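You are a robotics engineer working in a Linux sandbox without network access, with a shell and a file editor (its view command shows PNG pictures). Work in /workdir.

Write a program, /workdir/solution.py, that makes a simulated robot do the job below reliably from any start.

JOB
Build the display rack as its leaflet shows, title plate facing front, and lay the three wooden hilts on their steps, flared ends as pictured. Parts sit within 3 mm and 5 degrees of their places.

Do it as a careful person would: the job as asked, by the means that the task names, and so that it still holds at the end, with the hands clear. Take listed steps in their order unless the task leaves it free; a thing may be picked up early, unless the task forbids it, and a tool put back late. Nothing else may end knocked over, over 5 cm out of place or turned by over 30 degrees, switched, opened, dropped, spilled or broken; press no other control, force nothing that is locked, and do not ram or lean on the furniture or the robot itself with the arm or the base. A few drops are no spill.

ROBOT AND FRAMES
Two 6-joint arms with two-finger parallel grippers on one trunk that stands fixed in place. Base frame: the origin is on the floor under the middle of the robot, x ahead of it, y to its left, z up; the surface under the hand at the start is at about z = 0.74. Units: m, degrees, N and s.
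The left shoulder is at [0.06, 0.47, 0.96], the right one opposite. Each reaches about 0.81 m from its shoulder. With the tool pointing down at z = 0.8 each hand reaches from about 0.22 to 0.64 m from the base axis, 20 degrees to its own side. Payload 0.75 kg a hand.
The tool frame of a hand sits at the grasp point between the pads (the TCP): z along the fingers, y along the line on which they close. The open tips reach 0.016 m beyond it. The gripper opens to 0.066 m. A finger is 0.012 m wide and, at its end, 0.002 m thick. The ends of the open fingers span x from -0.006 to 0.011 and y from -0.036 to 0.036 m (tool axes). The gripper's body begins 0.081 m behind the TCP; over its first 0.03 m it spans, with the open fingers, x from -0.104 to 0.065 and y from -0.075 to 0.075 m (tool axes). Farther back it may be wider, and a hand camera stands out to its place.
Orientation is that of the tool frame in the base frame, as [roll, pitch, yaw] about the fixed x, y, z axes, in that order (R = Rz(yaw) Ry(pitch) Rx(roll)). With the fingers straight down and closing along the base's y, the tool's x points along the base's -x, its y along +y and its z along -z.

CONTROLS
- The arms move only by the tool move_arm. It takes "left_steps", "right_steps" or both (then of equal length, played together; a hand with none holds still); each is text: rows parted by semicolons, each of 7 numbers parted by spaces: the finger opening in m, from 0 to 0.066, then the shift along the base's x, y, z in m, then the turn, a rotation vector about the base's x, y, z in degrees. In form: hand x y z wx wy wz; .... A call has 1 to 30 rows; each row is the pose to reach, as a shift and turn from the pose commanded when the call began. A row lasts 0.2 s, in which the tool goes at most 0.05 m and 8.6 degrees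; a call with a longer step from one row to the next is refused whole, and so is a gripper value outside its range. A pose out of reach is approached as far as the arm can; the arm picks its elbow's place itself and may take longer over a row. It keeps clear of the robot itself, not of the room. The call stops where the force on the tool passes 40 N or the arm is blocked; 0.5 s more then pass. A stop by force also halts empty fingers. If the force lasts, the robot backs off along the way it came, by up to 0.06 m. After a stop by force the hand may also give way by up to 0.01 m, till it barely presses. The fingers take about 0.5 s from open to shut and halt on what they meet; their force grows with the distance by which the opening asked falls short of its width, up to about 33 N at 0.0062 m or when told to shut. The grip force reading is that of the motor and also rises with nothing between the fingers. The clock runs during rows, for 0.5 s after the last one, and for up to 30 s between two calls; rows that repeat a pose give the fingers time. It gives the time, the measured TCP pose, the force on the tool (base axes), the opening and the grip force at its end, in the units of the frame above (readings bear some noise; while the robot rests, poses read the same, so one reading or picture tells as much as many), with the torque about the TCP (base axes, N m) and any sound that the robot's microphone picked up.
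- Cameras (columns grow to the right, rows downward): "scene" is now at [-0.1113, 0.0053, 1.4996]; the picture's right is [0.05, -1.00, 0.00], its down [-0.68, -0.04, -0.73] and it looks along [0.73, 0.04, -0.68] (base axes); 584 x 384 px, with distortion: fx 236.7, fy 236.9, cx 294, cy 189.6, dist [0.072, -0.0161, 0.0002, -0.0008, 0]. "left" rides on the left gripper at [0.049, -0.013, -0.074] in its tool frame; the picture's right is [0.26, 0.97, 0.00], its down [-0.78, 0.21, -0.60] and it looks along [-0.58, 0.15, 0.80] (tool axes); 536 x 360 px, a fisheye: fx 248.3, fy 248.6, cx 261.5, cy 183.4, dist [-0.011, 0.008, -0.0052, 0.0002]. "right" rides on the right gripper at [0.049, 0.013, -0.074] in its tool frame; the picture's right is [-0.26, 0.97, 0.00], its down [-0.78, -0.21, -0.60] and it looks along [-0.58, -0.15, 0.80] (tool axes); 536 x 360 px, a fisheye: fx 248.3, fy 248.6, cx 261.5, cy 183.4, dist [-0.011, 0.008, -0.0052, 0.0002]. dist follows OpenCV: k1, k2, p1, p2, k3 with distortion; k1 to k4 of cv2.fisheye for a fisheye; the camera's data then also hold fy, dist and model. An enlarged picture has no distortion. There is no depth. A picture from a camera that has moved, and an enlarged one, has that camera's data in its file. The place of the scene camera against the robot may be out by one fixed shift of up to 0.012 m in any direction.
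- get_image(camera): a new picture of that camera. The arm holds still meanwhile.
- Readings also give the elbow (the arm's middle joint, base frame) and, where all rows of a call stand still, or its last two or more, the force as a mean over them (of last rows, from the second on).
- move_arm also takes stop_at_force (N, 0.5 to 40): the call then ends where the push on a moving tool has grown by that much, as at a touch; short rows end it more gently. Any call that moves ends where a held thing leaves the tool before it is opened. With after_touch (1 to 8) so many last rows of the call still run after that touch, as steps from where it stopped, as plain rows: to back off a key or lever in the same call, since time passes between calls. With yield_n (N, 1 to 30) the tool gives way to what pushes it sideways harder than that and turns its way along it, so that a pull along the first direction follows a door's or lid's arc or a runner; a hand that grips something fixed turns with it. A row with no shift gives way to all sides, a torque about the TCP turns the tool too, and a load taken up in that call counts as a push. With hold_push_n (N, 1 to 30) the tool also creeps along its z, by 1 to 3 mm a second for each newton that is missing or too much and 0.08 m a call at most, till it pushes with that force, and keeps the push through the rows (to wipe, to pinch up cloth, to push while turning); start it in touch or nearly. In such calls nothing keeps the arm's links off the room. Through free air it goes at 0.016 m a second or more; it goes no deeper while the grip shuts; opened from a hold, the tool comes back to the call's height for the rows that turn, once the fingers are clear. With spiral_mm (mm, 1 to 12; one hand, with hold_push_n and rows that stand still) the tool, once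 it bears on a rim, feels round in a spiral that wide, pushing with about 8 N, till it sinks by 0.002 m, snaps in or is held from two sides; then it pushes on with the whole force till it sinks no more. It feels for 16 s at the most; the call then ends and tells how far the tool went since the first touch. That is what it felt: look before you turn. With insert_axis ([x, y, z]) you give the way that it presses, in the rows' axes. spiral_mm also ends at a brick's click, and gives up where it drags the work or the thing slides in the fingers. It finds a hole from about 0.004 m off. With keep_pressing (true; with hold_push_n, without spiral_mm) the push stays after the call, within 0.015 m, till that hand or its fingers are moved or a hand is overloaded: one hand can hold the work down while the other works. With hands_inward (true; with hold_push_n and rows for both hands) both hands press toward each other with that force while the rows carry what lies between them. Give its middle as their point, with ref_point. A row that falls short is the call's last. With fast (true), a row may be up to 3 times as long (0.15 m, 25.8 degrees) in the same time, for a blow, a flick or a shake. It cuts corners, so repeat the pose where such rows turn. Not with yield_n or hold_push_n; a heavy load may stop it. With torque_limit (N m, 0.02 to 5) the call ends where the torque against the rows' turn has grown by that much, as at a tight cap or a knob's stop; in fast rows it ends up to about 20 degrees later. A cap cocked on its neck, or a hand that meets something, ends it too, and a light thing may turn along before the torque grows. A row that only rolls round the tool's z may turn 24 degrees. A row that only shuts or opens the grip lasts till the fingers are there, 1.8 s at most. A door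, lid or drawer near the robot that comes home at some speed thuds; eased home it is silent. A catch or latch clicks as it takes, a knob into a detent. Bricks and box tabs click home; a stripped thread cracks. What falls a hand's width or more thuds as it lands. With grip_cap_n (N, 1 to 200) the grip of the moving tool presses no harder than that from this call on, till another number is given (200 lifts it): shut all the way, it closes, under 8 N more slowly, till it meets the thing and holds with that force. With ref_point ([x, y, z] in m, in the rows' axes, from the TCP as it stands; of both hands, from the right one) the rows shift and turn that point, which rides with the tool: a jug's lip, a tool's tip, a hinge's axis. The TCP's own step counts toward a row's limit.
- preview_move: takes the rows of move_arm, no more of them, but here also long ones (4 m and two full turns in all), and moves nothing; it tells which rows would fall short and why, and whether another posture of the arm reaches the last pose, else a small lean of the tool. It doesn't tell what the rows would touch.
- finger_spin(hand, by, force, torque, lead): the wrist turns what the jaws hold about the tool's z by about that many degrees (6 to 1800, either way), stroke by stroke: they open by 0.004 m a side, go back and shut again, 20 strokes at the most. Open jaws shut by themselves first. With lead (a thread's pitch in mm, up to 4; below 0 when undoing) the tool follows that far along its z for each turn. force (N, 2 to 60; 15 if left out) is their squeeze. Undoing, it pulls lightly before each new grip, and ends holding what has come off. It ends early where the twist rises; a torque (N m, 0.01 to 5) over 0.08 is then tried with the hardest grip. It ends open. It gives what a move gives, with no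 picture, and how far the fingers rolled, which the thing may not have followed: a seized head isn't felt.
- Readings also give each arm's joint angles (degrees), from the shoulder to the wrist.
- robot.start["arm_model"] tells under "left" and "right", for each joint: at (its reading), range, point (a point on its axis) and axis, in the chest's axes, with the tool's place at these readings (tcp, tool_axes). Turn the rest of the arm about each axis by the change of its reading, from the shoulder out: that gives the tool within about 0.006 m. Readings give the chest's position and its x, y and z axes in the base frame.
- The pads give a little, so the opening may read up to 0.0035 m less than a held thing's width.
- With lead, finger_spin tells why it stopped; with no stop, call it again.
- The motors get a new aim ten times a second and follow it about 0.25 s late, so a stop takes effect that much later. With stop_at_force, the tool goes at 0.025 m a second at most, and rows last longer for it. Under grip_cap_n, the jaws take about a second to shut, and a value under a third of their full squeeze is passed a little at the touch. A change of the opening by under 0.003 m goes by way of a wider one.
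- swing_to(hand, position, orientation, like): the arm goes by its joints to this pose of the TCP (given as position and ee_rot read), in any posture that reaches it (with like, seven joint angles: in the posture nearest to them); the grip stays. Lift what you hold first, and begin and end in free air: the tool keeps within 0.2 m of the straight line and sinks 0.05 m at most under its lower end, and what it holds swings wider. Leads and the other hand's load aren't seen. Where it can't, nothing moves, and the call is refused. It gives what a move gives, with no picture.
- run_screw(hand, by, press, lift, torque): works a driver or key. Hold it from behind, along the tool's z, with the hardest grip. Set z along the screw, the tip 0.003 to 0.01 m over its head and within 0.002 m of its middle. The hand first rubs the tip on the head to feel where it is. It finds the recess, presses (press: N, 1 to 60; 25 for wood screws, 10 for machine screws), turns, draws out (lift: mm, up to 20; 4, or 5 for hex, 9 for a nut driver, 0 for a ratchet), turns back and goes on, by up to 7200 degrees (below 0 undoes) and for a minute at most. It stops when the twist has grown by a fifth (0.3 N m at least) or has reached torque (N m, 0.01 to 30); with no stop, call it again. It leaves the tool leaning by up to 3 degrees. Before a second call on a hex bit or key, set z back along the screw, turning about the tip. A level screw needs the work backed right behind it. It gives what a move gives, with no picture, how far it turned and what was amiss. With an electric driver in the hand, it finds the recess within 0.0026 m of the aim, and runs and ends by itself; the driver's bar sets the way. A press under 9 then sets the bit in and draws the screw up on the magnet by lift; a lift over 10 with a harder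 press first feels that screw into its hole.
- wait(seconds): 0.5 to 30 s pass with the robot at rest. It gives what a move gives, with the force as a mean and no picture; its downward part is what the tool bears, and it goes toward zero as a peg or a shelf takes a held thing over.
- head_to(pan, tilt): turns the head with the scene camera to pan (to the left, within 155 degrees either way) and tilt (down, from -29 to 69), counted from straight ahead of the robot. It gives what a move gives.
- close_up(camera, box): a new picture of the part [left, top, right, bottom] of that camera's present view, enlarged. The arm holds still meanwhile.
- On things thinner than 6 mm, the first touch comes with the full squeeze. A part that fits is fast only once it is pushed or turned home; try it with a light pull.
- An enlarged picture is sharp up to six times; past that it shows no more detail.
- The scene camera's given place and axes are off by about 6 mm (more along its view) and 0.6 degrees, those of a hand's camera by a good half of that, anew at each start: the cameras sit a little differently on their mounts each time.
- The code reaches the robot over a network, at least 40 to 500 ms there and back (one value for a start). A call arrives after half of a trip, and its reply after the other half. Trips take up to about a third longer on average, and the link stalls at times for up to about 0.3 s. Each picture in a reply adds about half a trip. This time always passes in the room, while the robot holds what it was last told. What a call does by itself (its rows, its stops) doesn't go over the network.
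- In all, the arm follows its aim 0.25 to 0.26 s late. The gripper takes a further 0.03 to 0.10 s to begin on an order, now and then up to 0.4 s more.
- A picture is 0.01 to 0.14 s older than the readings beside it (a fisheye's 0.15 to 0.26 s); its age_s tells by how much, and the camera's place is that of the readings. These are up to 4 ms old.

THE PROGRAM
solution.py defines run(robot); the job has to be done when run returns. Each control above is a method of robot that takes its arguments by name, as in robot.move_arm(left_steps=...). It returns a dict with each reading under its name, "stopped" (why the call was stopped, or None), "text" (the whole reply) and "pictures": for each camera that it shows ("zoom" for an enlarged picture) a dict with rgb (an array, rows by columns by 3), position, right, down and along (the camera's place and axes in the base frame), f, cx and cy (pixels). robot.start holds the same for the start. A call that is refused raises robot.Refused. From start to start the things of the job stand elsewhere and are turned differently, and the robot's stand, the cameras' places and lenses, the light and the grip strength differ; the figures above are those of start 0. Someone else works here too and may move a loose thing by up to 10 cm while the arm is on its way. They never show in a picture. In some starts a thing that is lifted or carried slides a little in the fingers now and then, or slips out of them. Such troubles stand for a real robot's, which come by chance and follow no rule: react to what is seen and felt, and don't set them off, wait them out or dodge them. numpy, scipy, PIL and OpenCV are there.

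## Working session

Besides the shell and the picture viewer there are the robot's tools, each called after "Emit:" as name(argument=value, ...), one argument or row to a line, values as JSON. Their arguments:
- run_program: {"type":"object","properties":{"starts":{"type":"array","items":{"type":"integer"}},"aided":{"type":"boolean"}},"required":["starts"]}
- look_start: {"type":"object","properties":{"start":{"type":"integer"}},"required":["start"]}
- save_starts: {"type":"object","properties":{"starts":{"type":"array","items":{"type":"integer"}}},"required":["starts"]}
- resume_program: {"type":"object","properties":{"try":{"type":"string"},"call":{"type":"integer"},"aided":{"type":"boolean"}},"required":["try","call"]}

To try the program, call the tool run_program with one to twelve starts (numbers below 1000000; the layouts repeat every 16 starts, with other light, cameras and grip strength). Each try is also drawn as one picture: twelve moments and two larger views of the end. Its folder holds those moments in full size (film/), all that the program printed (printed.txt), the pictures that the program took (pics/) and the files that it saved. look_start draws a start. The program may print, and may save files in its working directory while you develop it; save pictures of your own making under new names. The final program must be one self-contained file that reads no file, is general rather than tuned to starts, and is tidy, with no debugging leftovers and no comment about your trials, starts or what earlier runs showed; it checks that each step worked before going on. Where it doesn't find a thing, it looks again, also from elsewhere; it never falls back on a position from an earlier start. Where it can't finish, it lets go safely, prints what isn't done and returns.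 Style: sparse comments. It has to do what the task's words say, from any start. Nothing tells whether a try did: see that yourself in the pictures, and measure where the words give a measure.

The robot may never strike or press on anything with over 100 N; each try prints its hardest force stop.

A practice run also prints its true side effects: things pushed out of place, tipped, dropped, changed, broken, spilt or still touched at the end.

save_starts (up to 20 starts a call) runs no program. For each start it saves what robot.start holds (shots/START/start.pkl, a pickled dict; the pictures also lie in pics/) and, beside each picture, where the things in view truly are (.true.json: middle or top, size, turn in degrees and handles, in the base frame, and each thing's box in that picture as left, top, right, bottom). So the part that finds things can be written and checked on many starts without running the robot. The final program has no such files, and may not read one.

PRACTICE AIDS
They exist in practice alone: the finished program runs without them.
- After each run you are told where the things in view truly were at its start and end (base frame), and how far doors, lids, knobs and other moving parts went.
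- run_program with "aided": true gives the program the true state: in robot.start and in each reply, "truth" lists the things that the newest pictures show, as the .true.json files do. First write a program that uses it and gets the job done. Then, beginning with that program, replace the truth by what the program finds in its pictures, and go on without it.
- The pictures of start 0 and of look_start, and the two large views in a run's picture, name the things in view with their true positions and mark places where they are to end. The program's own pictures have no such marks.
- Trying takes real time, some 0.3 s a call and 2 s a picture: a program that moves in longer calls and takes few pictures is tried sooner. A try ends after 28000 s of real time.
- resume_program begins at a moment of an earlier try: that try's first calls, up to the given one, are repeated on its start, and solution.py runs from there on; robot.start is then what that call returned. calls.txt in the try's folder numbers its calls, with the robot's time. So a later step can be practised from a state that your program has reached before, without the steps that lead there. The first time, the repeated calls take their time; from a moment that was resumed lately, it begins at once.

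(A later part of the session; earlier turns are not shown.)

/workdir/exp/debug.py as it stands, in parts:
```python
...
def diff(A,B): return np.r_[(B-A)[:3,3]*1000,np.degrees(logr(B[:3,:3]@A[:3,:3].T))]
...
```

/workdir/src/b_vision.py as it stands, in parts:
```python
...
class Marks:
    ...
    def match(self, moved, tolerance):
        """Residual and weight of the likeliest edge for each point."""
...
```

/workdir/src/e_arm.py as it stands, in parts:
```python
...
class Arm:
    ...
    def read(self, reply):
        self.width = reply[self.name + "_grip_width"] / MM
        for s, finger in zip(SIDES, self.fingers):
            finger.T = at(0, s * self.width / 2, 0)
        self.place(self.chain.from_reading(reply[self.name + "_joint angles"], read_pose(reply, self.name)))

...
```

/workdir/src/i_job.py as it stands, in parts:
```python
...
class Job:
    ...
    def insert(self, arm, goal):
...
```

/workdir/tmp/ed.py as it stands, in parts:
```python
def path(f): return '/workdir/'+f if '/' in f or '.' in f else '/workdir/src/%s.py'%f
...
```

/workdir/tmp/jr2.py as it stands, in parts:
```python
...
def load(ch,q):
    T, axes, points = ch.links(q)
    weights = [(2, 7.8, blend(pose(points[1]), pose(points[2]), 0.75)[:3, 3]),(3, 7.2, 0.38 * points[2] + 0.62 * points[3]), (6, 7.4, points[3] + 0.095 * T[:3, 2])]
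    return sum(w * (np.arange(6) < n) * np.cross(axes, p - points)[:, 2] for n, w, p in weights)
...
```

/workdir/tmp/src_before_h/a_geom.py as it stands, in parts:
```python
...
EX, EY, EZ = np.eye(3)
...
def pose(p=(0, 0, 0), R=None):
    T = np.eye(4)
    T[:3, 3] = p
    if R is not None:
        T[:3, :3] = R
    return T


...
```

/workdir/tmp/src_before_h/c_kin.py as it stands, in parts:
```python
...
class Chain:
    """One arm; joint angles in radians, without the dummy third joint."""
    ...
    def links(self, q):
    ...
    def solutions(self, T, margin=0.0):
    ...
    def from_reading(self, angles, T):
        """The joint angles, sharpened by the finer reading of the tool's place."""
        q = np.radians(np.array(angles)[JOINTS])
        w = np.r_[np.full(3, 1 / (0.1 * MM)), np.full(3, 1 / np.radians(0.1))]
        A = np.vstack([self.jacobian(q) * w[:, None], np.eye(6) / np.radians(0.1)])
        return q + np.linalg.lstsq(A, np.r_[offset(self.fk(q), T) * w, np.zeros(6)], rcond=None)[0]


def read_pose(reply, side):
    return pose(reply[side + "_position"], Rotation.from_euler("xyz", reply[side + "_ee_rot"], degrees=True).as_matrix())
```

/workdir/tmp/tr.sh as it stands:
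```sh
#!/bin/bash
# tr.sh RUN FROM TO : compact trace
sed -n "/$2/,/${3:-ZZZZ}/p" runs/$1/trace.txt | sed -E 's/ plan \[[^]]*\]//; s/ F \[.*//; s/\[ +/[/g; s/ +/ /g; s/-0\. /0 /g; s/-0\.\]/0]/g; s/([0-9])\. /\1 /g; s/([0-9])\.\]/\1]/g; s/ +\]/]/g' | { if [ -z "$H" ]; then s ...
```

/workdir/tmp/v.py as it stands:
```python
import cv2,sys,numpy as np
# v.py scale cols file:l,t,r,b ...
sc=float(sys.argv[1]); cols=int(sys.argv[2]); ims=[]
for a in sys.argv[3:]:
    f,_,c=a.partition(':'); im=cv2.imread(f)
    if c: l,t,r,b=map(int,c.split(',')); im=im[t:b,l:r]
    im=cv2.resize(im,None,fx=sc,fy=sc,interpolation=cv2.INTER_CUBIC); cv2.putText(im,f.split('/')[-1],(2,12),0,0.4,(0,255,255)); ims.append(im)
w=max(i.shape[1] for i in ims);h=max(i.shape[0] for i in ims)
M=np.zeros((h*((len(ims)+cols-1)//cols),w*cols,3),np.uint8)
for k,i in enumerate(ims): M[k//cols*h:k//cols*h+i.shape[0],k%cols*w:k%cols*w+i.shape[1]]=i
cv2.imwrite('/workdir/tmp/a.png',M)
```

```bash
cd /workdir; W=200 tmp/tr.sh 027_start53 '===== title plate' '===== cream hilt' | sed -E 's/ cam \[[^]]*\]//; s/ q[0-9./ ]+\|/ |/'
```

```text
===== title plate 717
-- state 717 title plate t=1510
 look 721 r | title plate m0.78 0.78/65 [0.5 1.4 0.1 -2.9 0.2 0.5]
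 look 723 r | title plate m0.56 0.56/75 [-0.3 0.3 -0.1 -0.2 0.1 0.1]
 close_on 723 right title plate tilt 3 az -96 camz -0.8 at [0 0 20] w 2.9 centre [-152.4 1.8 15.6]
 closed 727 width 2.1 off [-0.56 -1.42 -1.51 -0.32 0.2 0.08]
 look 730 r | title plate m0.35 0.68/65 [0.4 -1.1 0 0.4 -1.7 0]
 shifted in hand m0.35 [0.4 -1.1 0 0.4 -1.7 0]
-- state 730 title plate t=1545
 set_in 730 title plate right tilt 2 az -167 camz -0.8 [49 39 83 5 57 137]
 look 734 r | title plate m0.74 0.68/65 0.76/34 0.80/45 [-0.3 -1.5 0.3 3.1 1.4 -0.2]
 shifted in hand m0.74 [-0.3 -1.5 0.3 3.1 1.4 -0.2]
 look 739 r | title plate m0.70 0.61/70 0.82/28 0.76/44 [-0.1 0.1 0.2 0.4 0.3 -0.4]
 inch 740 h 4.5->4.6 aim [0.8 0 0] err [-1.5 -0.2 0] rot [0.2 0.3 -0.2]
 inch 741 h 2.0->1.6 aim [0.2 0 0] err [-0.7 0.1 0] rot [0.2 0.3 -0.2]
 PUSH 742 h -4.5->0.8 aim [0 0 0] err [-0.4 0.4 0] rot [0.3 0.2 -0.2]
 STIR 743 h 1.1 err [1.1 2.7 0]
 look 748 r | title plate m0.64 0.58/66 0.68/28 0.70/44 [0.1 0.3 0.1 0.2 -0.2 -0.1]
 inch 749 h 4.5->4.1 aim [0.8 0 0] err [-0.6 0.2 0] rot [0 0 0.2]
 inch 750 h 2.0->1.9 aim [0.2 0 0] err [-1.1 -0.4 0] rot [0.1 0 0.2]
 PUSH 751 h -4.5->0.7 aim [0 0 0] err [0 0.6 0] rot [0.4 -0.2 0.3]
 STIR 752 h 1.1 err [1.9 2.6 0]
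 look 757 r | title plate m0.65 0.60/71 0.65/27 0.75/44 [0.1 -0.4 0.1 -0.6 0.1 0.3]
 inch 758 h 4.5->4.7 aim [0.8 0.7 0] err [-1.1 -0.3 0] rot [-0.6 -0.1 0.4]
 inch 759 h 2.0->1.6 aim [0.3 0.7 0] err [-0.9 -0.2 0] rot [-0.7 -0.1 0.4]
 PUSH 760 h -4.5->1.0 aim [0.1 0.7 0] err [-0.1 0.5 0] rot [-0.5 -0.3 0.4]
 STIR 761 h 1.2 err [1.4 3.2 0]
 look 766 r | title plate m0.69 0.67/70 0.66/28 0.75/44 [0 -0.2 -0.4 -0.3 0 0.2]
 inch 767 h 4.5->4.9 aim [1.4 -0.8 0] err [1.6 2.4 0] rot [-1 0.6 0]
 inch 768 h 2.0->2.7 aim [0.9 -0.8 0] err [0.4 1.2 0] rot [-1.1 0.7 0]
 PUSH 769 h -4.5->0.6 aim [0.6 -0.8 0] err [0.7 1 0] rot [-0.8 0.4 0.1]
 STIR 770 h 1.2 err [2.1 1.1 0]
 look 775 r | title plate m0.71 0.67/67 0.82/28 0.70/45 [0 0.3 0.1 0.6 0.1 -0.2]
 inch 776 h 4.5->3.8 aim [-0.5 0.2 0] err [-0.9 -0.4 0] rot [0.8 -0.1 -0.1]
 inch 777 h 2.0->1.2 aim [-1.1 0.2 0] err [-1.1 -0.5 0] rot [0.7 0 -0.1]
 PUSH 778 h -4.5->0.2 aim [-1.3 0.2 0] err [-0.4 0.5 0] rot [0.9 -0.1 0]
 STIR 779 h 0.1 err [-1.1 3.1 0]
 look 784 r | title plate m0.66 0.62/71 0.64/26 0.73/44 [0 0 0.3 -0.1 0 0]
 inch 785 h 4.5->5.2 aim [2 0.8 0] err [-0.4 0.7 0] rot [-0.2 -0.3 0.2]
 inch 786 h 2.0->1.3 aim [1.5 0.8 0] err [-0.6 -0.1 0] rot [-0.2 -0.2 0.2]
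 PUSH 787 h -4.5->0.7 aim [1.3 0.8 0] err [0.4 0.5 0] rot [0 -0.4 0.2]
 STIR 788 h 1.3 err [3 3.1 0]
 look 793 r | title plate m0.65 0.62/71 0.61/28 0.72/44 [0.1 -0.1 0.1 -0.4 0 0.1]
 inch 794 h 4.5->4.7 aim [0.3 -1.6 0] err [-0.6 -0.1 0] rot [-0.3 0.2 0]
 inch 795 h 2.0->1.0 aim [-0.2 -1.6 0] err [-0.7 -0.6 0] rot [-0.2 0.2 0.1]
 PUSH 796 h -4.5->1.0 aim [-0.4 -1.6 0] err [-0.2 -0.1 0] rot [0 0 0.1]
 STIR 797 h 1.1 err [1.5 0.2 0]
 look 802 r | title plate m0.67 0.64/66 0.62/28 0.74/45 [-0.2 0 -0.3 0.2 0 -0.5]
 inch 803 h 4.5->4.3 aim [-0.1 1.6 0] err [-1 0.1 0] rot [0.4 -0.3 -0.4]
 inch 804 h 2.0->3.5 aim [-0.6 1.6 0] err [-0.5 0.1 0] rot [0.5 -0.4 -0.4]
 PUSH 805 h -4.5->-0.7 aim [-0.8 1.6 0] err [-0.5 -0.2 0] rot [0.4 -0.2 -0.5]
 STIR 806 h -1.2 err [-1.3 2.9 0]
 look 811 r | title plate m0.69 0.62/70 0.78/27 0.76/42 [0.1 0.2 0.4 2 0.1 0.4]
 shifted in hand m0.69 [0.1 0.2 0.4 2 0.1 0.4]
 TROUBLE 811 the title plate doesn't go in [2.0, 24.9]
-- state 811 title plate t=1700
 set_in 811 title plate right tilt 5 az -89 camz -0.7 [51 41 80 0 62 142]
 look 815 r | title plate m0.72 0.70/70 0.77/27 0.79/44 [0 -0.2 -0.1 0 -0.2 0.1]
 look 820 r | title plate m0.60 0.55/64 0.61/27 0.67/45 [0 0.2 0.2 0.2 0.3 -0.2]
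 inch 821 h 4.5->4.7 aim [0.8 0 0] err [-1.1 0.6 0] rot [0.1 0.2 -0.2]
 inch 822 h 2.0->1.5 aim [0.2 0 0] err [-1.2 -0.3 0] rot [0 0.3 -0.2]
 PUSH 823 h -4.5->0.8 aim [0 0 0] err [-0.7 0.3 0] rot [0 0.2 -0.1]
 STIR 824 h 1.2 err [1.5 2.9 0]
 look 829 r | title plate m0.64 0.59/67 0.60/26 0.73/44 [0 0 0.1 -0.2 0.1 0]
 inch 830 h 4.5->4.4 aim [0.8 0 0] err [-0.2 0.4 0] rot [-0.1 0.3 0.2]
 inch 831 h 2.0->1.5 aim [0.2 0 0] err [-0.4 -0.2 0] rot [-0.3 0.5 0.1]
 PUSH 832 h -4.5->1.1 aim [0 0 0] err [0.5 0.7 0] rot [-0.1 0.3 0.2]
 STIR 833 h 1.4 err [2.3 2.4 0]
 look 838 r | title plate m0.69 0.65/66 0.64/20 0.76/44 [0.1 -0.1 -0.2 -0.2 -0.3 0.2]
 inch 839 h 4.5->3.6 aim [0.8 0.7 0] err [1.6 2.1 0] rot [-0.9 0.2 0.3]
 inch 840 h 2.0->2.2 aim [0.3 0.7 0] err [0.8 1.5 0] rot [-1.1 0.3 0.2]
 PUSH 841 h -4.5->0.5 aim [0.1 0.7 0] err [0.6 1.5 0] rot [-0.6 0 0.4]
 STIR 842 h 1.2 err [1.9 3.2 0]
 look 847 r | title plate m0.65 0.58/64 0.64/26 0.74/45 [-0.2 -0.1 -0.2 0.6 0.1 -0.4]
 inch 848 h 4.5->5.3 aim [1.4 -0.8 0] err [-1 -0.1 0] rot [0.5 0.3 -0.5]
 inch 849 h 2.0->2.8 aim [0.9 -0.8 0] err [-0.1 0.5 0] rot [0.6 0.3 -0.5]
 PUSH 850 h -4.5->0.4 aim [0.6 -0.8 0] err [0.5 1.3 0] rot [0.8 0.1 -0.5]
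 STIR 851 h 0.5 err [3.2 1.5 0]
 look 856 r | title plate m0.65 0.57/64 0.81/25 0.68/45 [0.1 0.3 0.2 -0.7 -0.2 0]
 inch 857 h 4.5->4.5 aim [-0.5 0.2 0] err [0.2 0.2 0] rot [-0.3 -0.3 0.1]
 inch 858 h 2.0->2.9 aim [-1.1 0.2 0] err [-0.3 -0.3 0] rot [-0.4 -0.2 0.1]
 PUSH 859 h -4.5->-4.7 aim [-1.3 0.2 0] err [-0.1 0.2 0] rot [-0.4 -0.2 0.1]
 look 864 r | title plate m0.76 0.80/48 0.81/14 0.67/25 [0.1 -0.1 -0.5 -0.3 -0.1 0.1]
 home 864 True [-0.29 0.21 1.25 -1.01 -0.18 0.3] w 2.0
 look 870 r | title plate m0.82 0.84/62 0.89/62 0.72/50 [0.1 -0.1 -1 0.8 0.1 -0.2]
 result [-0.22 0.44 0.29 -0.2 -0.05 0.11] merit 0.82
===== cream hilt 870
```

```bash
cd /workdir; cat src/d_parts.py; rm -f tmp/a.png; ./py tmp/v.py 1.0 1 runs/027_start53/o_0748.jpg runs/027_start53/o_0864.jpg runs/027_start53/o_0600.jpg
```

```text
# ---------------------------------------------------------------- the kit, in mm from the middle of the plinth's place

TABLE, PLINTH_TOP = -12.0, 19.0
SLOT_X, SLOT_Y, UPRIGHT_X, PLATE_X = 12.5, 70.0, 13.3, -82.5
STEPS = [(-50.0, 30.0), (0.0, 60.0), (50.0, 90.0)]
WINDOW_X, WINDOW_Z, RAIL_HOLE = 47.0, 46.0, 91.0
HILT_X, HILT_REST, PLATE_DEPTH = 14.0, 25.6, 8.0
SIDES = (-1, 1)


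def mat_shape():
    s = Shape().box((-177.3, 342), (-439.5, 419.4), (TABLE, 0), 0.5, weight=0.3)
    for i, j in itertools.product(SIDES, SIDES):
        for x, y in ((106, 120), (67.5, 158.5)):
            s.turned([(0, 7.5), (11, 7.5), (11, 0)], i * x, j * y, creases=(1,))

    def holder(x, y, length, width, height):
        return s.box((x - length / 2, x + length / 2), (y - width / 2, y + width / 2), (0, height), 0.6)

    for x, y in itertools.product((-137.5, -65.5), (210, 275, 340)):
        holder(x, y, 36.5, 25.5, 12).slot(x, y, 12, 21, 10)
    for x in (12.5, 92.5):
        holder(x, 355, 24.7, 24.7, 20.6).bore(x, 355, 20.6, 4.5)
    for y in (215, 285):
        holder(57.5, y, 97.4, 29.2, 15.3)
    for y in (-245, -365):
        holder(112.5, y, 28, 8, 10)
    for x, y, i in itertools.product((-122.5, -47.5, 27.5), (-250, -370), SIDES):
        s.block((x + i * 11, x + i * 21), (y - 5, y + 5), (0, 13))
    return holder(-152.5, 0, 14.3, 91, 7.5)


def room_shape():
    s = Shape().block((-400, 900), (-1000, 1000), (-200, TABLE))
    s.block((-400, 900), (505, 1000), (TABLE, 70))
    return s.solid([(x, y, z) for x, z in ((148, 0), (250, 330), (330, 0)) for y in (-222, 163)])


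def plinth_shape():
    s = Shape(1).box((-97.3, 97.3), (-150, 150), (0, PLINTH_TOP), 1.0)
    for j in SIDES:
        s.slot(SLOT_X, j * SLOT_Y, PLINTH_TOP, 80.6, 12.6)
    return s.slot(PLATE_X, 0, PLINTH_TOP, 4.0, 81.2)


def tenon(s, half, width, depth):
    s.slab([(-half, -depth), (half, -depth), (half, 0), (-half, 0)], width, 0.4, skip=(2,))
    return s.block((-half, half), (-width, width), (-depth, 1))


def upright_shape():
    s = Shape().slab([(-75, 0), (75, 0), (75, 89.8), (25, 89.8), (25, 59.9), (-25, 59.9), (-25, 30), (-75, 30)], 9.5, 0.5)
    for x, z in STEPS:
        s.block((x - 25, 75), (-9.5, 9.5), (0, z)).slot(x, 0, z, 20.5, 9.4)
    for j in SIDES:
        s.rim([[WINDOW_X + i * 12.4, j * 9.5, WINDOW_Z + k * 7.3] for i, k in ((-1, -1), (1, -1), (1, 1), (-1, 1))], j * EY)
    return tenon(s, 40, 6, 15)


def saddle_shape():
    outline = [(-21, 0), (21, 0), (21, 20.2), (16.4, 20.2), (0, 3.9), (-16.4, 20.2), (-21, 20.2)]
    s = Shape(1).slab(outline, 8, 0.5)
    for i in SIDES:
        s.solid([(i * x, y, z) for x, z in outline[1:5] + [(0, 0)] for y in (-8, 8)])
    return tenon(s, 10, 4.5, 10.3)


def peg_shape():
    p = [(0, 0), (0, 3.6), (20.2, 3.6), (20.2, 10.4), (24.7, 10.4), (29.5, 5.65), (43.4, 5.65), (49, 7.4),
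         (58.4, 7.4), (60, 6.5), (60, 0)]
    return Shape(1).turned(p, creases=(4,), body=[p[:3], p[3:6], p[5:7], p[6:]])


def rail_shape():
    s = Shape().faceted([(i * (114 + d), j * (12 - d), k * (6.8 - d))
                         for i, j, k, d in itertools.product(SIDES, SIDES, SIDES, (0, 2))], 0.5)
    for i, up in itertools.product(SIDES, SIDES):
        s.bore(i * RAIL_HOLE, 0, up * 6.8, 4.05, up)
    return s


def plate_shape():
    return Shape().box((-1.45, 1.45), (-40, 40), (0, 30), 0.2, foot=1)


def hilt_shape():
    knob = [(-105, 0), (-105, 7.5), (-99, 14), (-95, 14), (-92, 13), (-88, 15), (-46, 15), (-42, 15), (-41, 15)]
    flare = [(33, 15), (34, 15), (38, 15), (83, 15), (86, 10), (92, 10), (97, 19), (105, 19), (105, 0)]
    s = Shape().turned(knob, creases=(6, 7)).turned(flare, creases=(1, 2), body=[flare[:5], flare[4:6], flare[5:]])
    return s.turned([(-41, 16.5), (33, 16.5)], outline=False)


# ---------------------------------------------------------------- the gripper, in mm in the tool's axes

WIDEST, TIP = 66.0, np.array([3.0, 0, 16.0])


def finger_shape(side):
    def face(x, z, back=0.0):
        return np.array([x, side * (0.1012 * (16 - z) - 0.22 + back), z])

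    inner, s = unit([0, -side, -0.1]), Shape(1)
    a, b, c = face(7.9, 16), face(-1.8, 16), face(1.9, -1.55)
    s.edge(b, face(-25.5, -50.4), inner, unit([-1, 0, 0.28])).edge(a, b, inner, EZ)
    s.edge(face(7.9, 16, 2), [14.4, side * 15.5, -15.4], unit([1, 0, 0.2]), unit([0, side, 0.45]))
    s.edge(c, face(-17, -54.4), inner, unit([1, 0, -0.3]), -1, 0.6, 1)
    s.edge(c, face(6.8, -26), inner, unit([-1, 0, -0.2]), -1, 0.6)
    blade = ((7.9, 16, 2), (-1.8, 16, 2), (18, -34, 20), (-20, -34, 20))
    root = ((18, -34, 20), (-20, -34, 20), (27, -45, 19), (-28, -48, 19), (27, -58, 18), (-28, -58, 18),
            (18, -72, 17), (-21, -72, 17))
    for piece in (blade, root):
        s.solid([face(x, z, k * back) for x, z, back in piece for k in (0, 1)])
    return s


def palm_shape(side):
    s = Shape().block((-26, 26), (-75, 75), (-102, -70)).block((-42, 30), (-25, 25), (-175, -80))
    s.solid([(x, y - side * 13, z) for x, z in ((26, -76), (49, -71), (63, -84), (49, -97), (26, -92)) for y in (-12, 12)])
    return s.solid([(x, y, z) for x, z in ((-41, -110), (-74, -106), (-111, -92), (-121, -117), (-84, -139), (-41, -136))
                    for y in (-25, 25)])


def nominal_mount(side):
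    return camera_pose(dict(position=[0.0485, -0.013 * side, -0.0742], right=[0.26 * side, 0.966, 0],
                            down=[-0.775, 0.207 * side, -0.6], along=[-0.58, 0.153 * side, 0.8]))


FINGER_SHAPES = {side: finger_shape(side) for side in SIDES}
PALM_SHAPES = {side: palm_shape(side) for side in SIDES}


def fingers_at(T, opening):
    return [(T @ at(0, s * opening / 2, 0), FINGER_SHAPES[s]) for s in SIDES]
```

View /workdir/tmp/a.png

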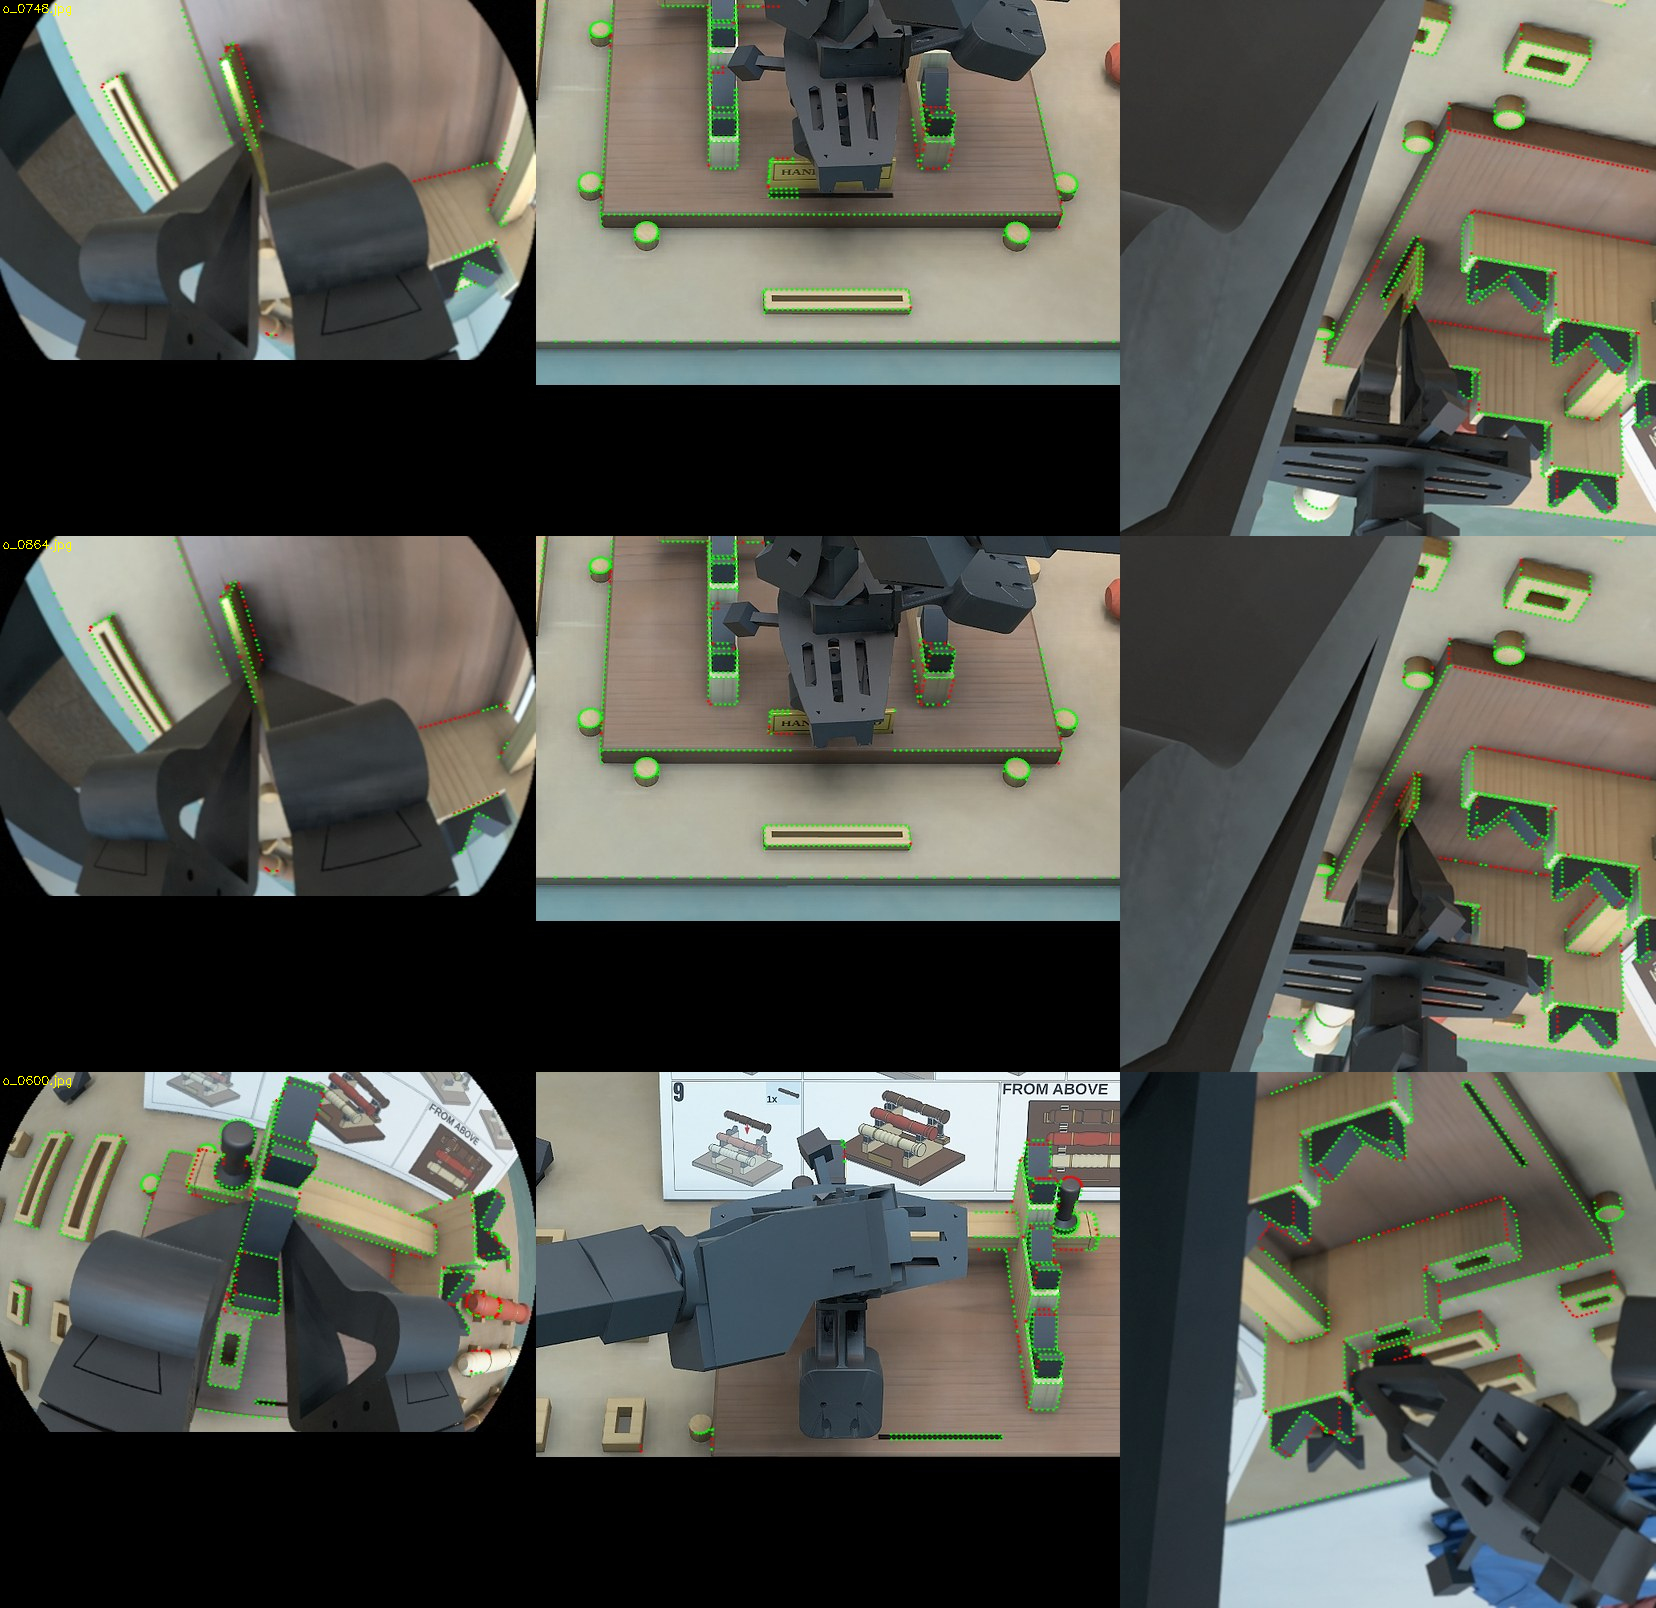

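```bash
cd /workdir; cat src/c_kin.py; cat mk.py; head -30 tmp/sim.py; cat > tmp/kp.py <<'E'
import sys,pickle,glob,numpy as np
sys.path.insert(0,'.')
src=''.join(open(f).read() for f in sorted(glob.glob('src/*.py')))
exec(src)
np.set_printoptions(precision=2,suppress=True,linewidth=200)
for run in sys.argv[1:]:
    L=pickle.load(open(run+'/log.pkl','rb')); st=pickle.load(open(run+'/states.pkl','rb'))['start']
    for side in ('left','right'):
        ch=Chain(st['arm_model'][side],st['chest position']); T=None; X=[];Y=[]
        for n,name,k,o in L:
            if name=='swing_to' and k['hand']==side:
                T=pose(k['position'],Rotation.from_euler('xyz',k['orientation'],degrees=True).as_matrix())
            elif name=='move_arm' and side+'_steps' in k and T is not None:
                r=np.array(k[side+'_steps'].split(';')[-1].split(),float)
                T=pose(T[:3,3]+r[1:4],Rotation.from_rotvec(np.radians(r[4:])).as_matrix()@T[:3,:3])
                if o['stopped']: T=None; continue
                q=ch.from_reading(o[side+'_joint angles'],read_pose(o,side))
                aim=min(ch.solutions(T,-0.1),key=lambda a:np.abs(a-q).sum())
                F=np.r_[o[side+'_contact_force'],o[side+'_torque']]
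                Tq,axes,points=ch.links(q)
                tau=np.cross(axes,Tq[:3,3]-points)@F[:3]+axes@F[3:]
                if np.abs(aim-q).max()<0.1: X.append(aim-q);Y.append(tau)
        X=np.array(X);Y=np.array(Y); dX=np.diff(X,axis=0); dY=np.diff(Y,axis=0)
        print(run,side,len(X),'kp',-(dX*dY).sum(0)/(dX*dX).sum(0),'corr',np.array([np.corrcoef(dX[:,i],dY[:,i])[0,1] for i in range(6)]))
E
./py tmp/kp.py runs/027_start*
```

```text
# ---------------------------------------------------------------- kinematics

JOINTS = [0, 1, 3, 4, 5, 6]
UPPER_ARM, FOREARM, HAND = np.array([0.05955, 0, 0.3]), 0.3, 0.1997


def rz(a):
    c, s = np.cos(a), np.sin(a)
    return np.array([[c, -s, 0], [s, c, 0], [0, 0, 1]])


def ry(a):
    c, s = np.cos(a), np.sin(a)
    return np.array([[c, 0, s], [0, 1, 0], [-s, 0, c]])


class Chain:
    """One arm; joint angles in radians, without the dummy third joint."""

    def __init__(self, model, chest):
        self.shoulder = np.array(chest) + model["point"][1]
        self.way = np.sign(model["axis"][0][2])
        self.low, self.high = np.radians(np.array(model["range"])[JOINTS]).T

    def links(self, q):
        base = rz(self.way * q[0])
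        upper, fore = base @ ry(q[1]), base @ ry(q[1] + q[2])
        elbow = self.shoulder + upper @ UPPER_ARM
        wrist = elbow + fore[:, 2] * FOREARM
        rolled = fore @ rz(self.way * q[3])
        tool = rolled @ ry(q[4]) @ rz(self.way * q[5])
        axes = np.array([self.way * EZ, base[:, 1], base[:, 1], self.way * fore[:, 2], rolled[:, 1],
                         self.way * tool[:, 2]])
        points = np.array([self.shoulder, self.shoulder, elbow, wrist, wrist, wrist])
        return pose(wrist + tool[:, 2] * HAND, tool), axes, points

    def fk(self, q):
        return self.links(q)[0]

    def jacobian(self, q):
        """Motion of the tool in its own axes by the joints."""
        T, axes, points = self.links(q)
        return np.vstack([(np.cross(axes, T[:3, 3] - points) @ T[:3, :3]).T, (axes @ T[:3, :3]).T])

    def solutions(self, T, margin=0.0):
        d = T[:3, 3] - T[:3, 2] * HAND - self.shoulder
        upper, reach = np.linalg.norm(UPPER_ARM), np.linalg.norm(d)
        c = (reach ** 2 - upper ** 2 - FOREARM ** 2) / (2 * upper * FOREARM)
        if abs(c) > 1:
            return []
        bend, crank = np.arccos(c), np.arctan2(UPPER_ARM[0], UPPER_ARM[2])
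        waist = np.arctan2(d[1], d[0])
        lean = np.arctan2(np.hypot(d[0], d[1]), d[2]) - np.arctan2(FOREARM * np.sin(bend), upper + FOREARM * c)
        M = (rz(waist) @ ry(lean + bend)).T @ T[:3, :3]
        found = []
        for s in (1, -1):
            q = np.array([self.way * waist, lean - crank, bend + crank, self.way * np.arctan2(s * M[1, 2], s * M[0, 2]),
                          s * np.arccos(np.clip(M[2, 2], -1, 1)), self.way * np.arctan2(s * M[2, 1], -s * M[2, 0])])
            if (q > self.low + margin).all() and (q < self.high - margin).all():
                found.append(q)
        return found

    def from_reading(self, angles, T):
        """The joint angles, sharpened by the finer reading of the tool's place."""
        q = np.radians(np.array(angles)[JOINTS])
        w = np.r_[np.full(3, 1 / (0.1 * MM)), np.full(3, 1 / np.radians(0.1))]
        A = np.vstack([self.jacobian(q) * w[:, None], np.eye(6) / np.radians(0.1)])
        return q + np.linalg.lstsq(A, np.r_[offset(self.fk(q), T) * w, np.zeros(6)], rcond=None)[0]


def read_pose(reply, side):
    return pose(reply[side + "_position"], Rotation.from_euler("xyz", reply[side + "_ee_rot"], degrees=True).as_matrix())
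"""./py mk.py [stop=NAME] [resume=RUN:CALL] [extra files]: debug build"""
import sys,glob,pickle,base64,zlib
s=''.join(open(f).read() for f in sorted(glob.glob('/workdir/src/*.py')))+open('/workdir/exp/debug.py').read()
for a in sys.argv[1:]:
    if a.startswith('stop='): s+='\nSTOP_AFTER=%r\n'%a[5:]
    elif a.startswith('skip='): s+='\nSKIP=%r\n'%a[5:].split(',')
    elif a.startswith('maxt='): s+='\nMAXT=%s\n'%a[5:]
    elif a.startswith('resume='):
        R=[]
        for x in a[7:].split(','):
            run,call=x.split(':'); S=pickle.load(open('/workdir/runs/%s/states.pkl'%run,'rb')); t=[float(l.split()[1]) for l in open('/workdir/runs/%s/calls.txt'%run) if l.split()[0]==call][0]
            R.append(dict(start=S['start'],state=S[int(call)],call=int(call),time=t))
        s+='\nimport base64,zlib\nRESUME=pickle.loads(zlib.decompress(base64.b64decode(%r)))\n'%base64.b64encode(zlib.compress(pickle.dumps(R)))
    else: s+=open(a).read()
compile(s,'solution.py','exec'); open('/workdir/solution.py','w').write(s)
"""kinematic dry run of the job on the true layouts, no vision"""
from dev import *
import time
def truth(n):
    d=json.load(open('/workdir/shots/%d/pics/000_scene.true.json'%(n%16))); return d['things'] if isinstance(d,dict) else d
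def toolinfo(T):
    z=T[:3,2]; return 'tilt %2.0f az %4.0f camz %.1f'%(between(z,-EZ),np.degrees(np.arctan2(z[1],z[0])),(T@nominal_mount(1))[2,2])
class Fake:
    def __init__(s,n):
        s.start=pickle.load(open('/workdir/shots/%d/start.pkl'%n,'rb')); s.t=0; s.calls=0; s.looks=0; s.worst=[]
        s.ch={k:Chain(s.start['arm_model'][k],s.start['chest position']) for k in ('left','right')}
        s.q={k:np.radians(np.array(s.start[k+'_joint angles'])[JOINTS]) for k in s.ch}; s.w={k:0.066 for k in s.ch}; s.catch={k:0 for k in s.ch}
    def reply(s):
        r={'stopped':None,'time':s.t,'text':''}; s.calls+=1
        for k in s.ch:
            T=s.ch[k].fk(s.q[k]); r[k+'_position']=T[:3,3]; r[k+'_ee_rot']=Rotation.from_matrix(T[:3,:3]).as_euler('xyz',degrees=True)
            r[k+'_joint angles']=np.degrees(np.insert(s.q[k],2,0)); r[k+'_grip_width']=max(s.w[k],s.catch[k]); r[k+'_contact_force']=np.zeros(3)
        return r
    def swing_to(s,**k): s.q[k['hand']]=np.radians(np.array(k['like'])[JOINTS]); return s.reply()
    def move_arm(s,**k):
        for side in s.ch:
            if side+'_steps' in k:
                A=s.ch[side].fk(s.q[side]); rows=[np.array(r.split(),float) for r in k[side+'_steps'].split(';')]; s.t+=0.2*len(rows)+0.8
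                for r in rows:
                    T=pose(A[:3,3]+r[1:4],rotv(np.radians(r[4:]))@A[:3,:3]); q=min(s.ch[side].solutions(T,-0.01),key=lambda q:np.abs(q-s.q[side]).sum(),default=None); s.w[side]=r[0]
                    if q is None or np.abs(q-s.q[side]).max()>0.8: print('   !! row unreachable/jump',side,None if q is None else np.degrees(q-s.q[side]))
                    if q is not None: s.q[side]=q
        return s.reply()
Arm.calibrate=lambda s,v:None
Arm.play=lambda s,q:(np.zeros(6),np.full(6,1e-9))
runs/027_start43 left 297 kp [ -4.67  90.5  136.25   0.49  58.43   5.63] corr [ 0.03 -0.7  -0.67 -0.01 -0.23 -0.55]
runs/027_start43 right 219 kp [-88.98  57.85 160.27  -4.47  57.49   6.81] corr [ 0.38 -0.68 -0.76  0.06 -0.16 -0.69]
runs/027_start47 left 259 kp [ 23.98  80.42 154.51   1.53  16.62   6.28] corr [-0.21 -0.66 -0.79 -0.02 -0.07 -0.6 ]
runs/027_start47 right 264 kp [-34.06  68.19 140.03   0.28 105.07   7.97] corr [ 0.22 -0.62 -0.72 -0.   -0.33 -0.66]
runs/027_start53 left 224 kp [ -8.58  83.49 136.82  -2.01  -5.26   4.57] corr [ 0.04 -0.71 -0.77  0.03  0.02 -0.51]
runs/027_start53 right 385 kp [ 37.49  85.31 161.49  -0.42  30.36   7.37] corr [-0.29 -0.71 -0.82  0.01 -0.11 -0.61]
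runs/027_start60 left 241 kp [ 19.76  79.49 135.09  -2.88  18.16   5.32] corr [-0.14 -0.61 -0.68  0.05 -0.08 -0.57]
runs/027_start60 right 308 kp [-15.09  63.67 172.08  14.54  64.97   5.72] corr [ 0.14 -0.62 -0.84 -0.18 -0.22 -0.44]
```

```bash
cd /workdir; cat > tmp/kp.py <<'E'
import sys,pickle,glob,re,numpy as np
sys.path.insert(0,'.')
src=''.join(open(f).read() for f in sorted(glob.glob('src/*.py')))
exec(src)
from scipy.optimize import least_squares
np.set_printoptions(precision=2,suppress=True,linewidth=200)
D=[]
for run in sys.argv[1:]:
    try: L=pickle.load(open(run+'/log.pkl','rb')); st=pickle.load(open(run+'/states.pkl','rb'))['start']; tr=open(run+'/trace.txt').read().split('\n')
    except Exception as e: continue
    L={n:(name,k,o) for n,name,k,o in L}; goal=''
    for a,b in zip(tr,tr[1:]):
        if a.startswith('====='): goal=a[6:]
        m=re.match(r'\s+PUSH (\d+) h (\S+)->(\S+) aim \[(.*?)\] plan \[(.*?)\] err \[(.*?)\]',a); s=re.match(r'\s+STIR (\d+) h (\S+) err \[(.*?)\]',b)
        if m and s and 'rail' not in goal and float(s[2])>0 and int(s[1]) in L:
            V=lambda x:np.array(x.split(),float)
            name,k,o=L[int(s[1])]; side='left' if 'left_steps' in k else 'right'
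            ch=Chain(st['arm_model'][side],st['chest position']); q=ch.from_reading(o[side+'_joint angles'],read_pose(o,side))
            T,axes,points=ch.links(q); p=T[:3,3]+T[:3,2]*0.013-EZ*(0.045 if 'upright' in goal or 'peg' in goal else 0.018)
            J=np.cross(axes,p-points).T
            D.append((run[5:],goal,J,float(s[2])-float(m[2]),V(s[3])-V(m[4]),V(m[6])))
def pred(c,d):
    C=d[2]@np.diag(c)@d[2].T; return d[3]*C[:2,2]/C[2,2]
print(len(D))
def res(x): c=np.exp(np.r_[x[0],0,x[1:],0]); return np.r_[np.concatenate([pred(c,d)-d[4][:2] for d in D]),0.3*x]
r=least_squares(res,np.zeros(4),loss='soft_l1'); c=np.exp(np.r_[r.x[0],0,r.x[1:],0]); print(c)
print('rms raw',np.sqrt(np.mean([d[4][:2]**2 for d in D],0)),'fit',np.sqrt(np.mean([(d[4][:2]-pred(c,d))**2 for d in D],0)))
last=None
for d in D:
    if (d[0],d[1])!=last: print(d[0],d[1],'pred',pred(c,d),'got',np.mean([e[4][:2] for e in D if e[:2]==d[:2]],0),'n',sum(e[:2]==d[:2] for e in D),'push err',np.mean([e[5][:2] for e in D if e[:2]==d[:2]],0))
    last=(d[0],d[1])
E
./py tmp/kp.py runs/02[2-7]_start*
```

```text
42
[1.   1.   0.7  0.96 1.14 1.  ]
rms raw [1.83 2.31] fit [1.23 0.82]
022_start22 right upright 28 pred [ 0.97 -1.79] got [ 2.1 -2.2] n 1 push err [ 0.7 -1.1]
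023_start29 right peg 206 pred [1.63 1.06] got [2.87 0.63] n 3 push err [1.47 2.  ]
025_start35 right saddle of step 3 360 pred [0.94 0.87] got [0.75 2.1 ] n 2 push err [0.6 1.5]
025_start35 right saddle of step 1 535 pred [1.59 1.6 ] got [3.9 1.6] n 1 push err [2.3 2.3]
025_start35 title plate 947 pred [ 1.36 -1.43] got [ 0.7  -1.65] n 2 push err [ 1.55 -1.45]
025_start35 brown hilt 1215 pred [0.79 0.54] got [0.4 2.1] n 1 push err [-0.3  1.8]
025_start37 left saddle of step 3 424 pred [ 0.98 -0.88] got [ 3.6 -0.8] n 1 push err [ 0.2 -0.3]
025_start44 left saddle of step 3 621 pred [ 1.03 -0.76] got [ 3.5 -1.3] n 1 push err [ 0.6 -0.9]
025_start44 title plate 786 pred [1.4  1.96] got [1.63 2.4 ] n 3 push err [0.9  0.67]
025_start44 cream hilt 848 pred [4.84 4.65] got [0.7  3.35] n 4 push err [0.45 3.72]
027_start47 left upright 80 pred [ 1.54 -1.63] got [ 1.5 -2.3] n 1 push err [ 0.9 -2.1]
027_start53 left saddle of step 3 484 pred [ 1.03 -0.94] got [2.3 0. ] n 1 push err [ 1.7 -0.8]
027_start53 left saddle of step 2 528 pred [ 0.91 -1.36] got [ 0.95 -2.12] n 6 push err [ 1.73 -0.85]
027_start53 left saddle of step 1 660 pred [ 1.16 -1.75] got [ 0.2 -1.6] n 1 push err [ 0.2 -2.1]
027_start53 title plate 717 pred [1.94 2.39] got [1.62 2.44] n 11 push err [0.08 0.65]
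027_start60 left upright 81 pred [ 1.38 -1.71] got [ 0.9 -2.5] n 1 push err [ 0.6 -0.2]
027_start60 left peg 376 pred [ 1.62 -1.14] got [ 0.9 -2.2] n 1 push err [-0.7 -1.9]
027_start60 left saddle of step 2 653 pred [ 1.34 -1.4 ] got [ 1.3 -2.3] n 1 push err [ 1.1 -1.9]
```

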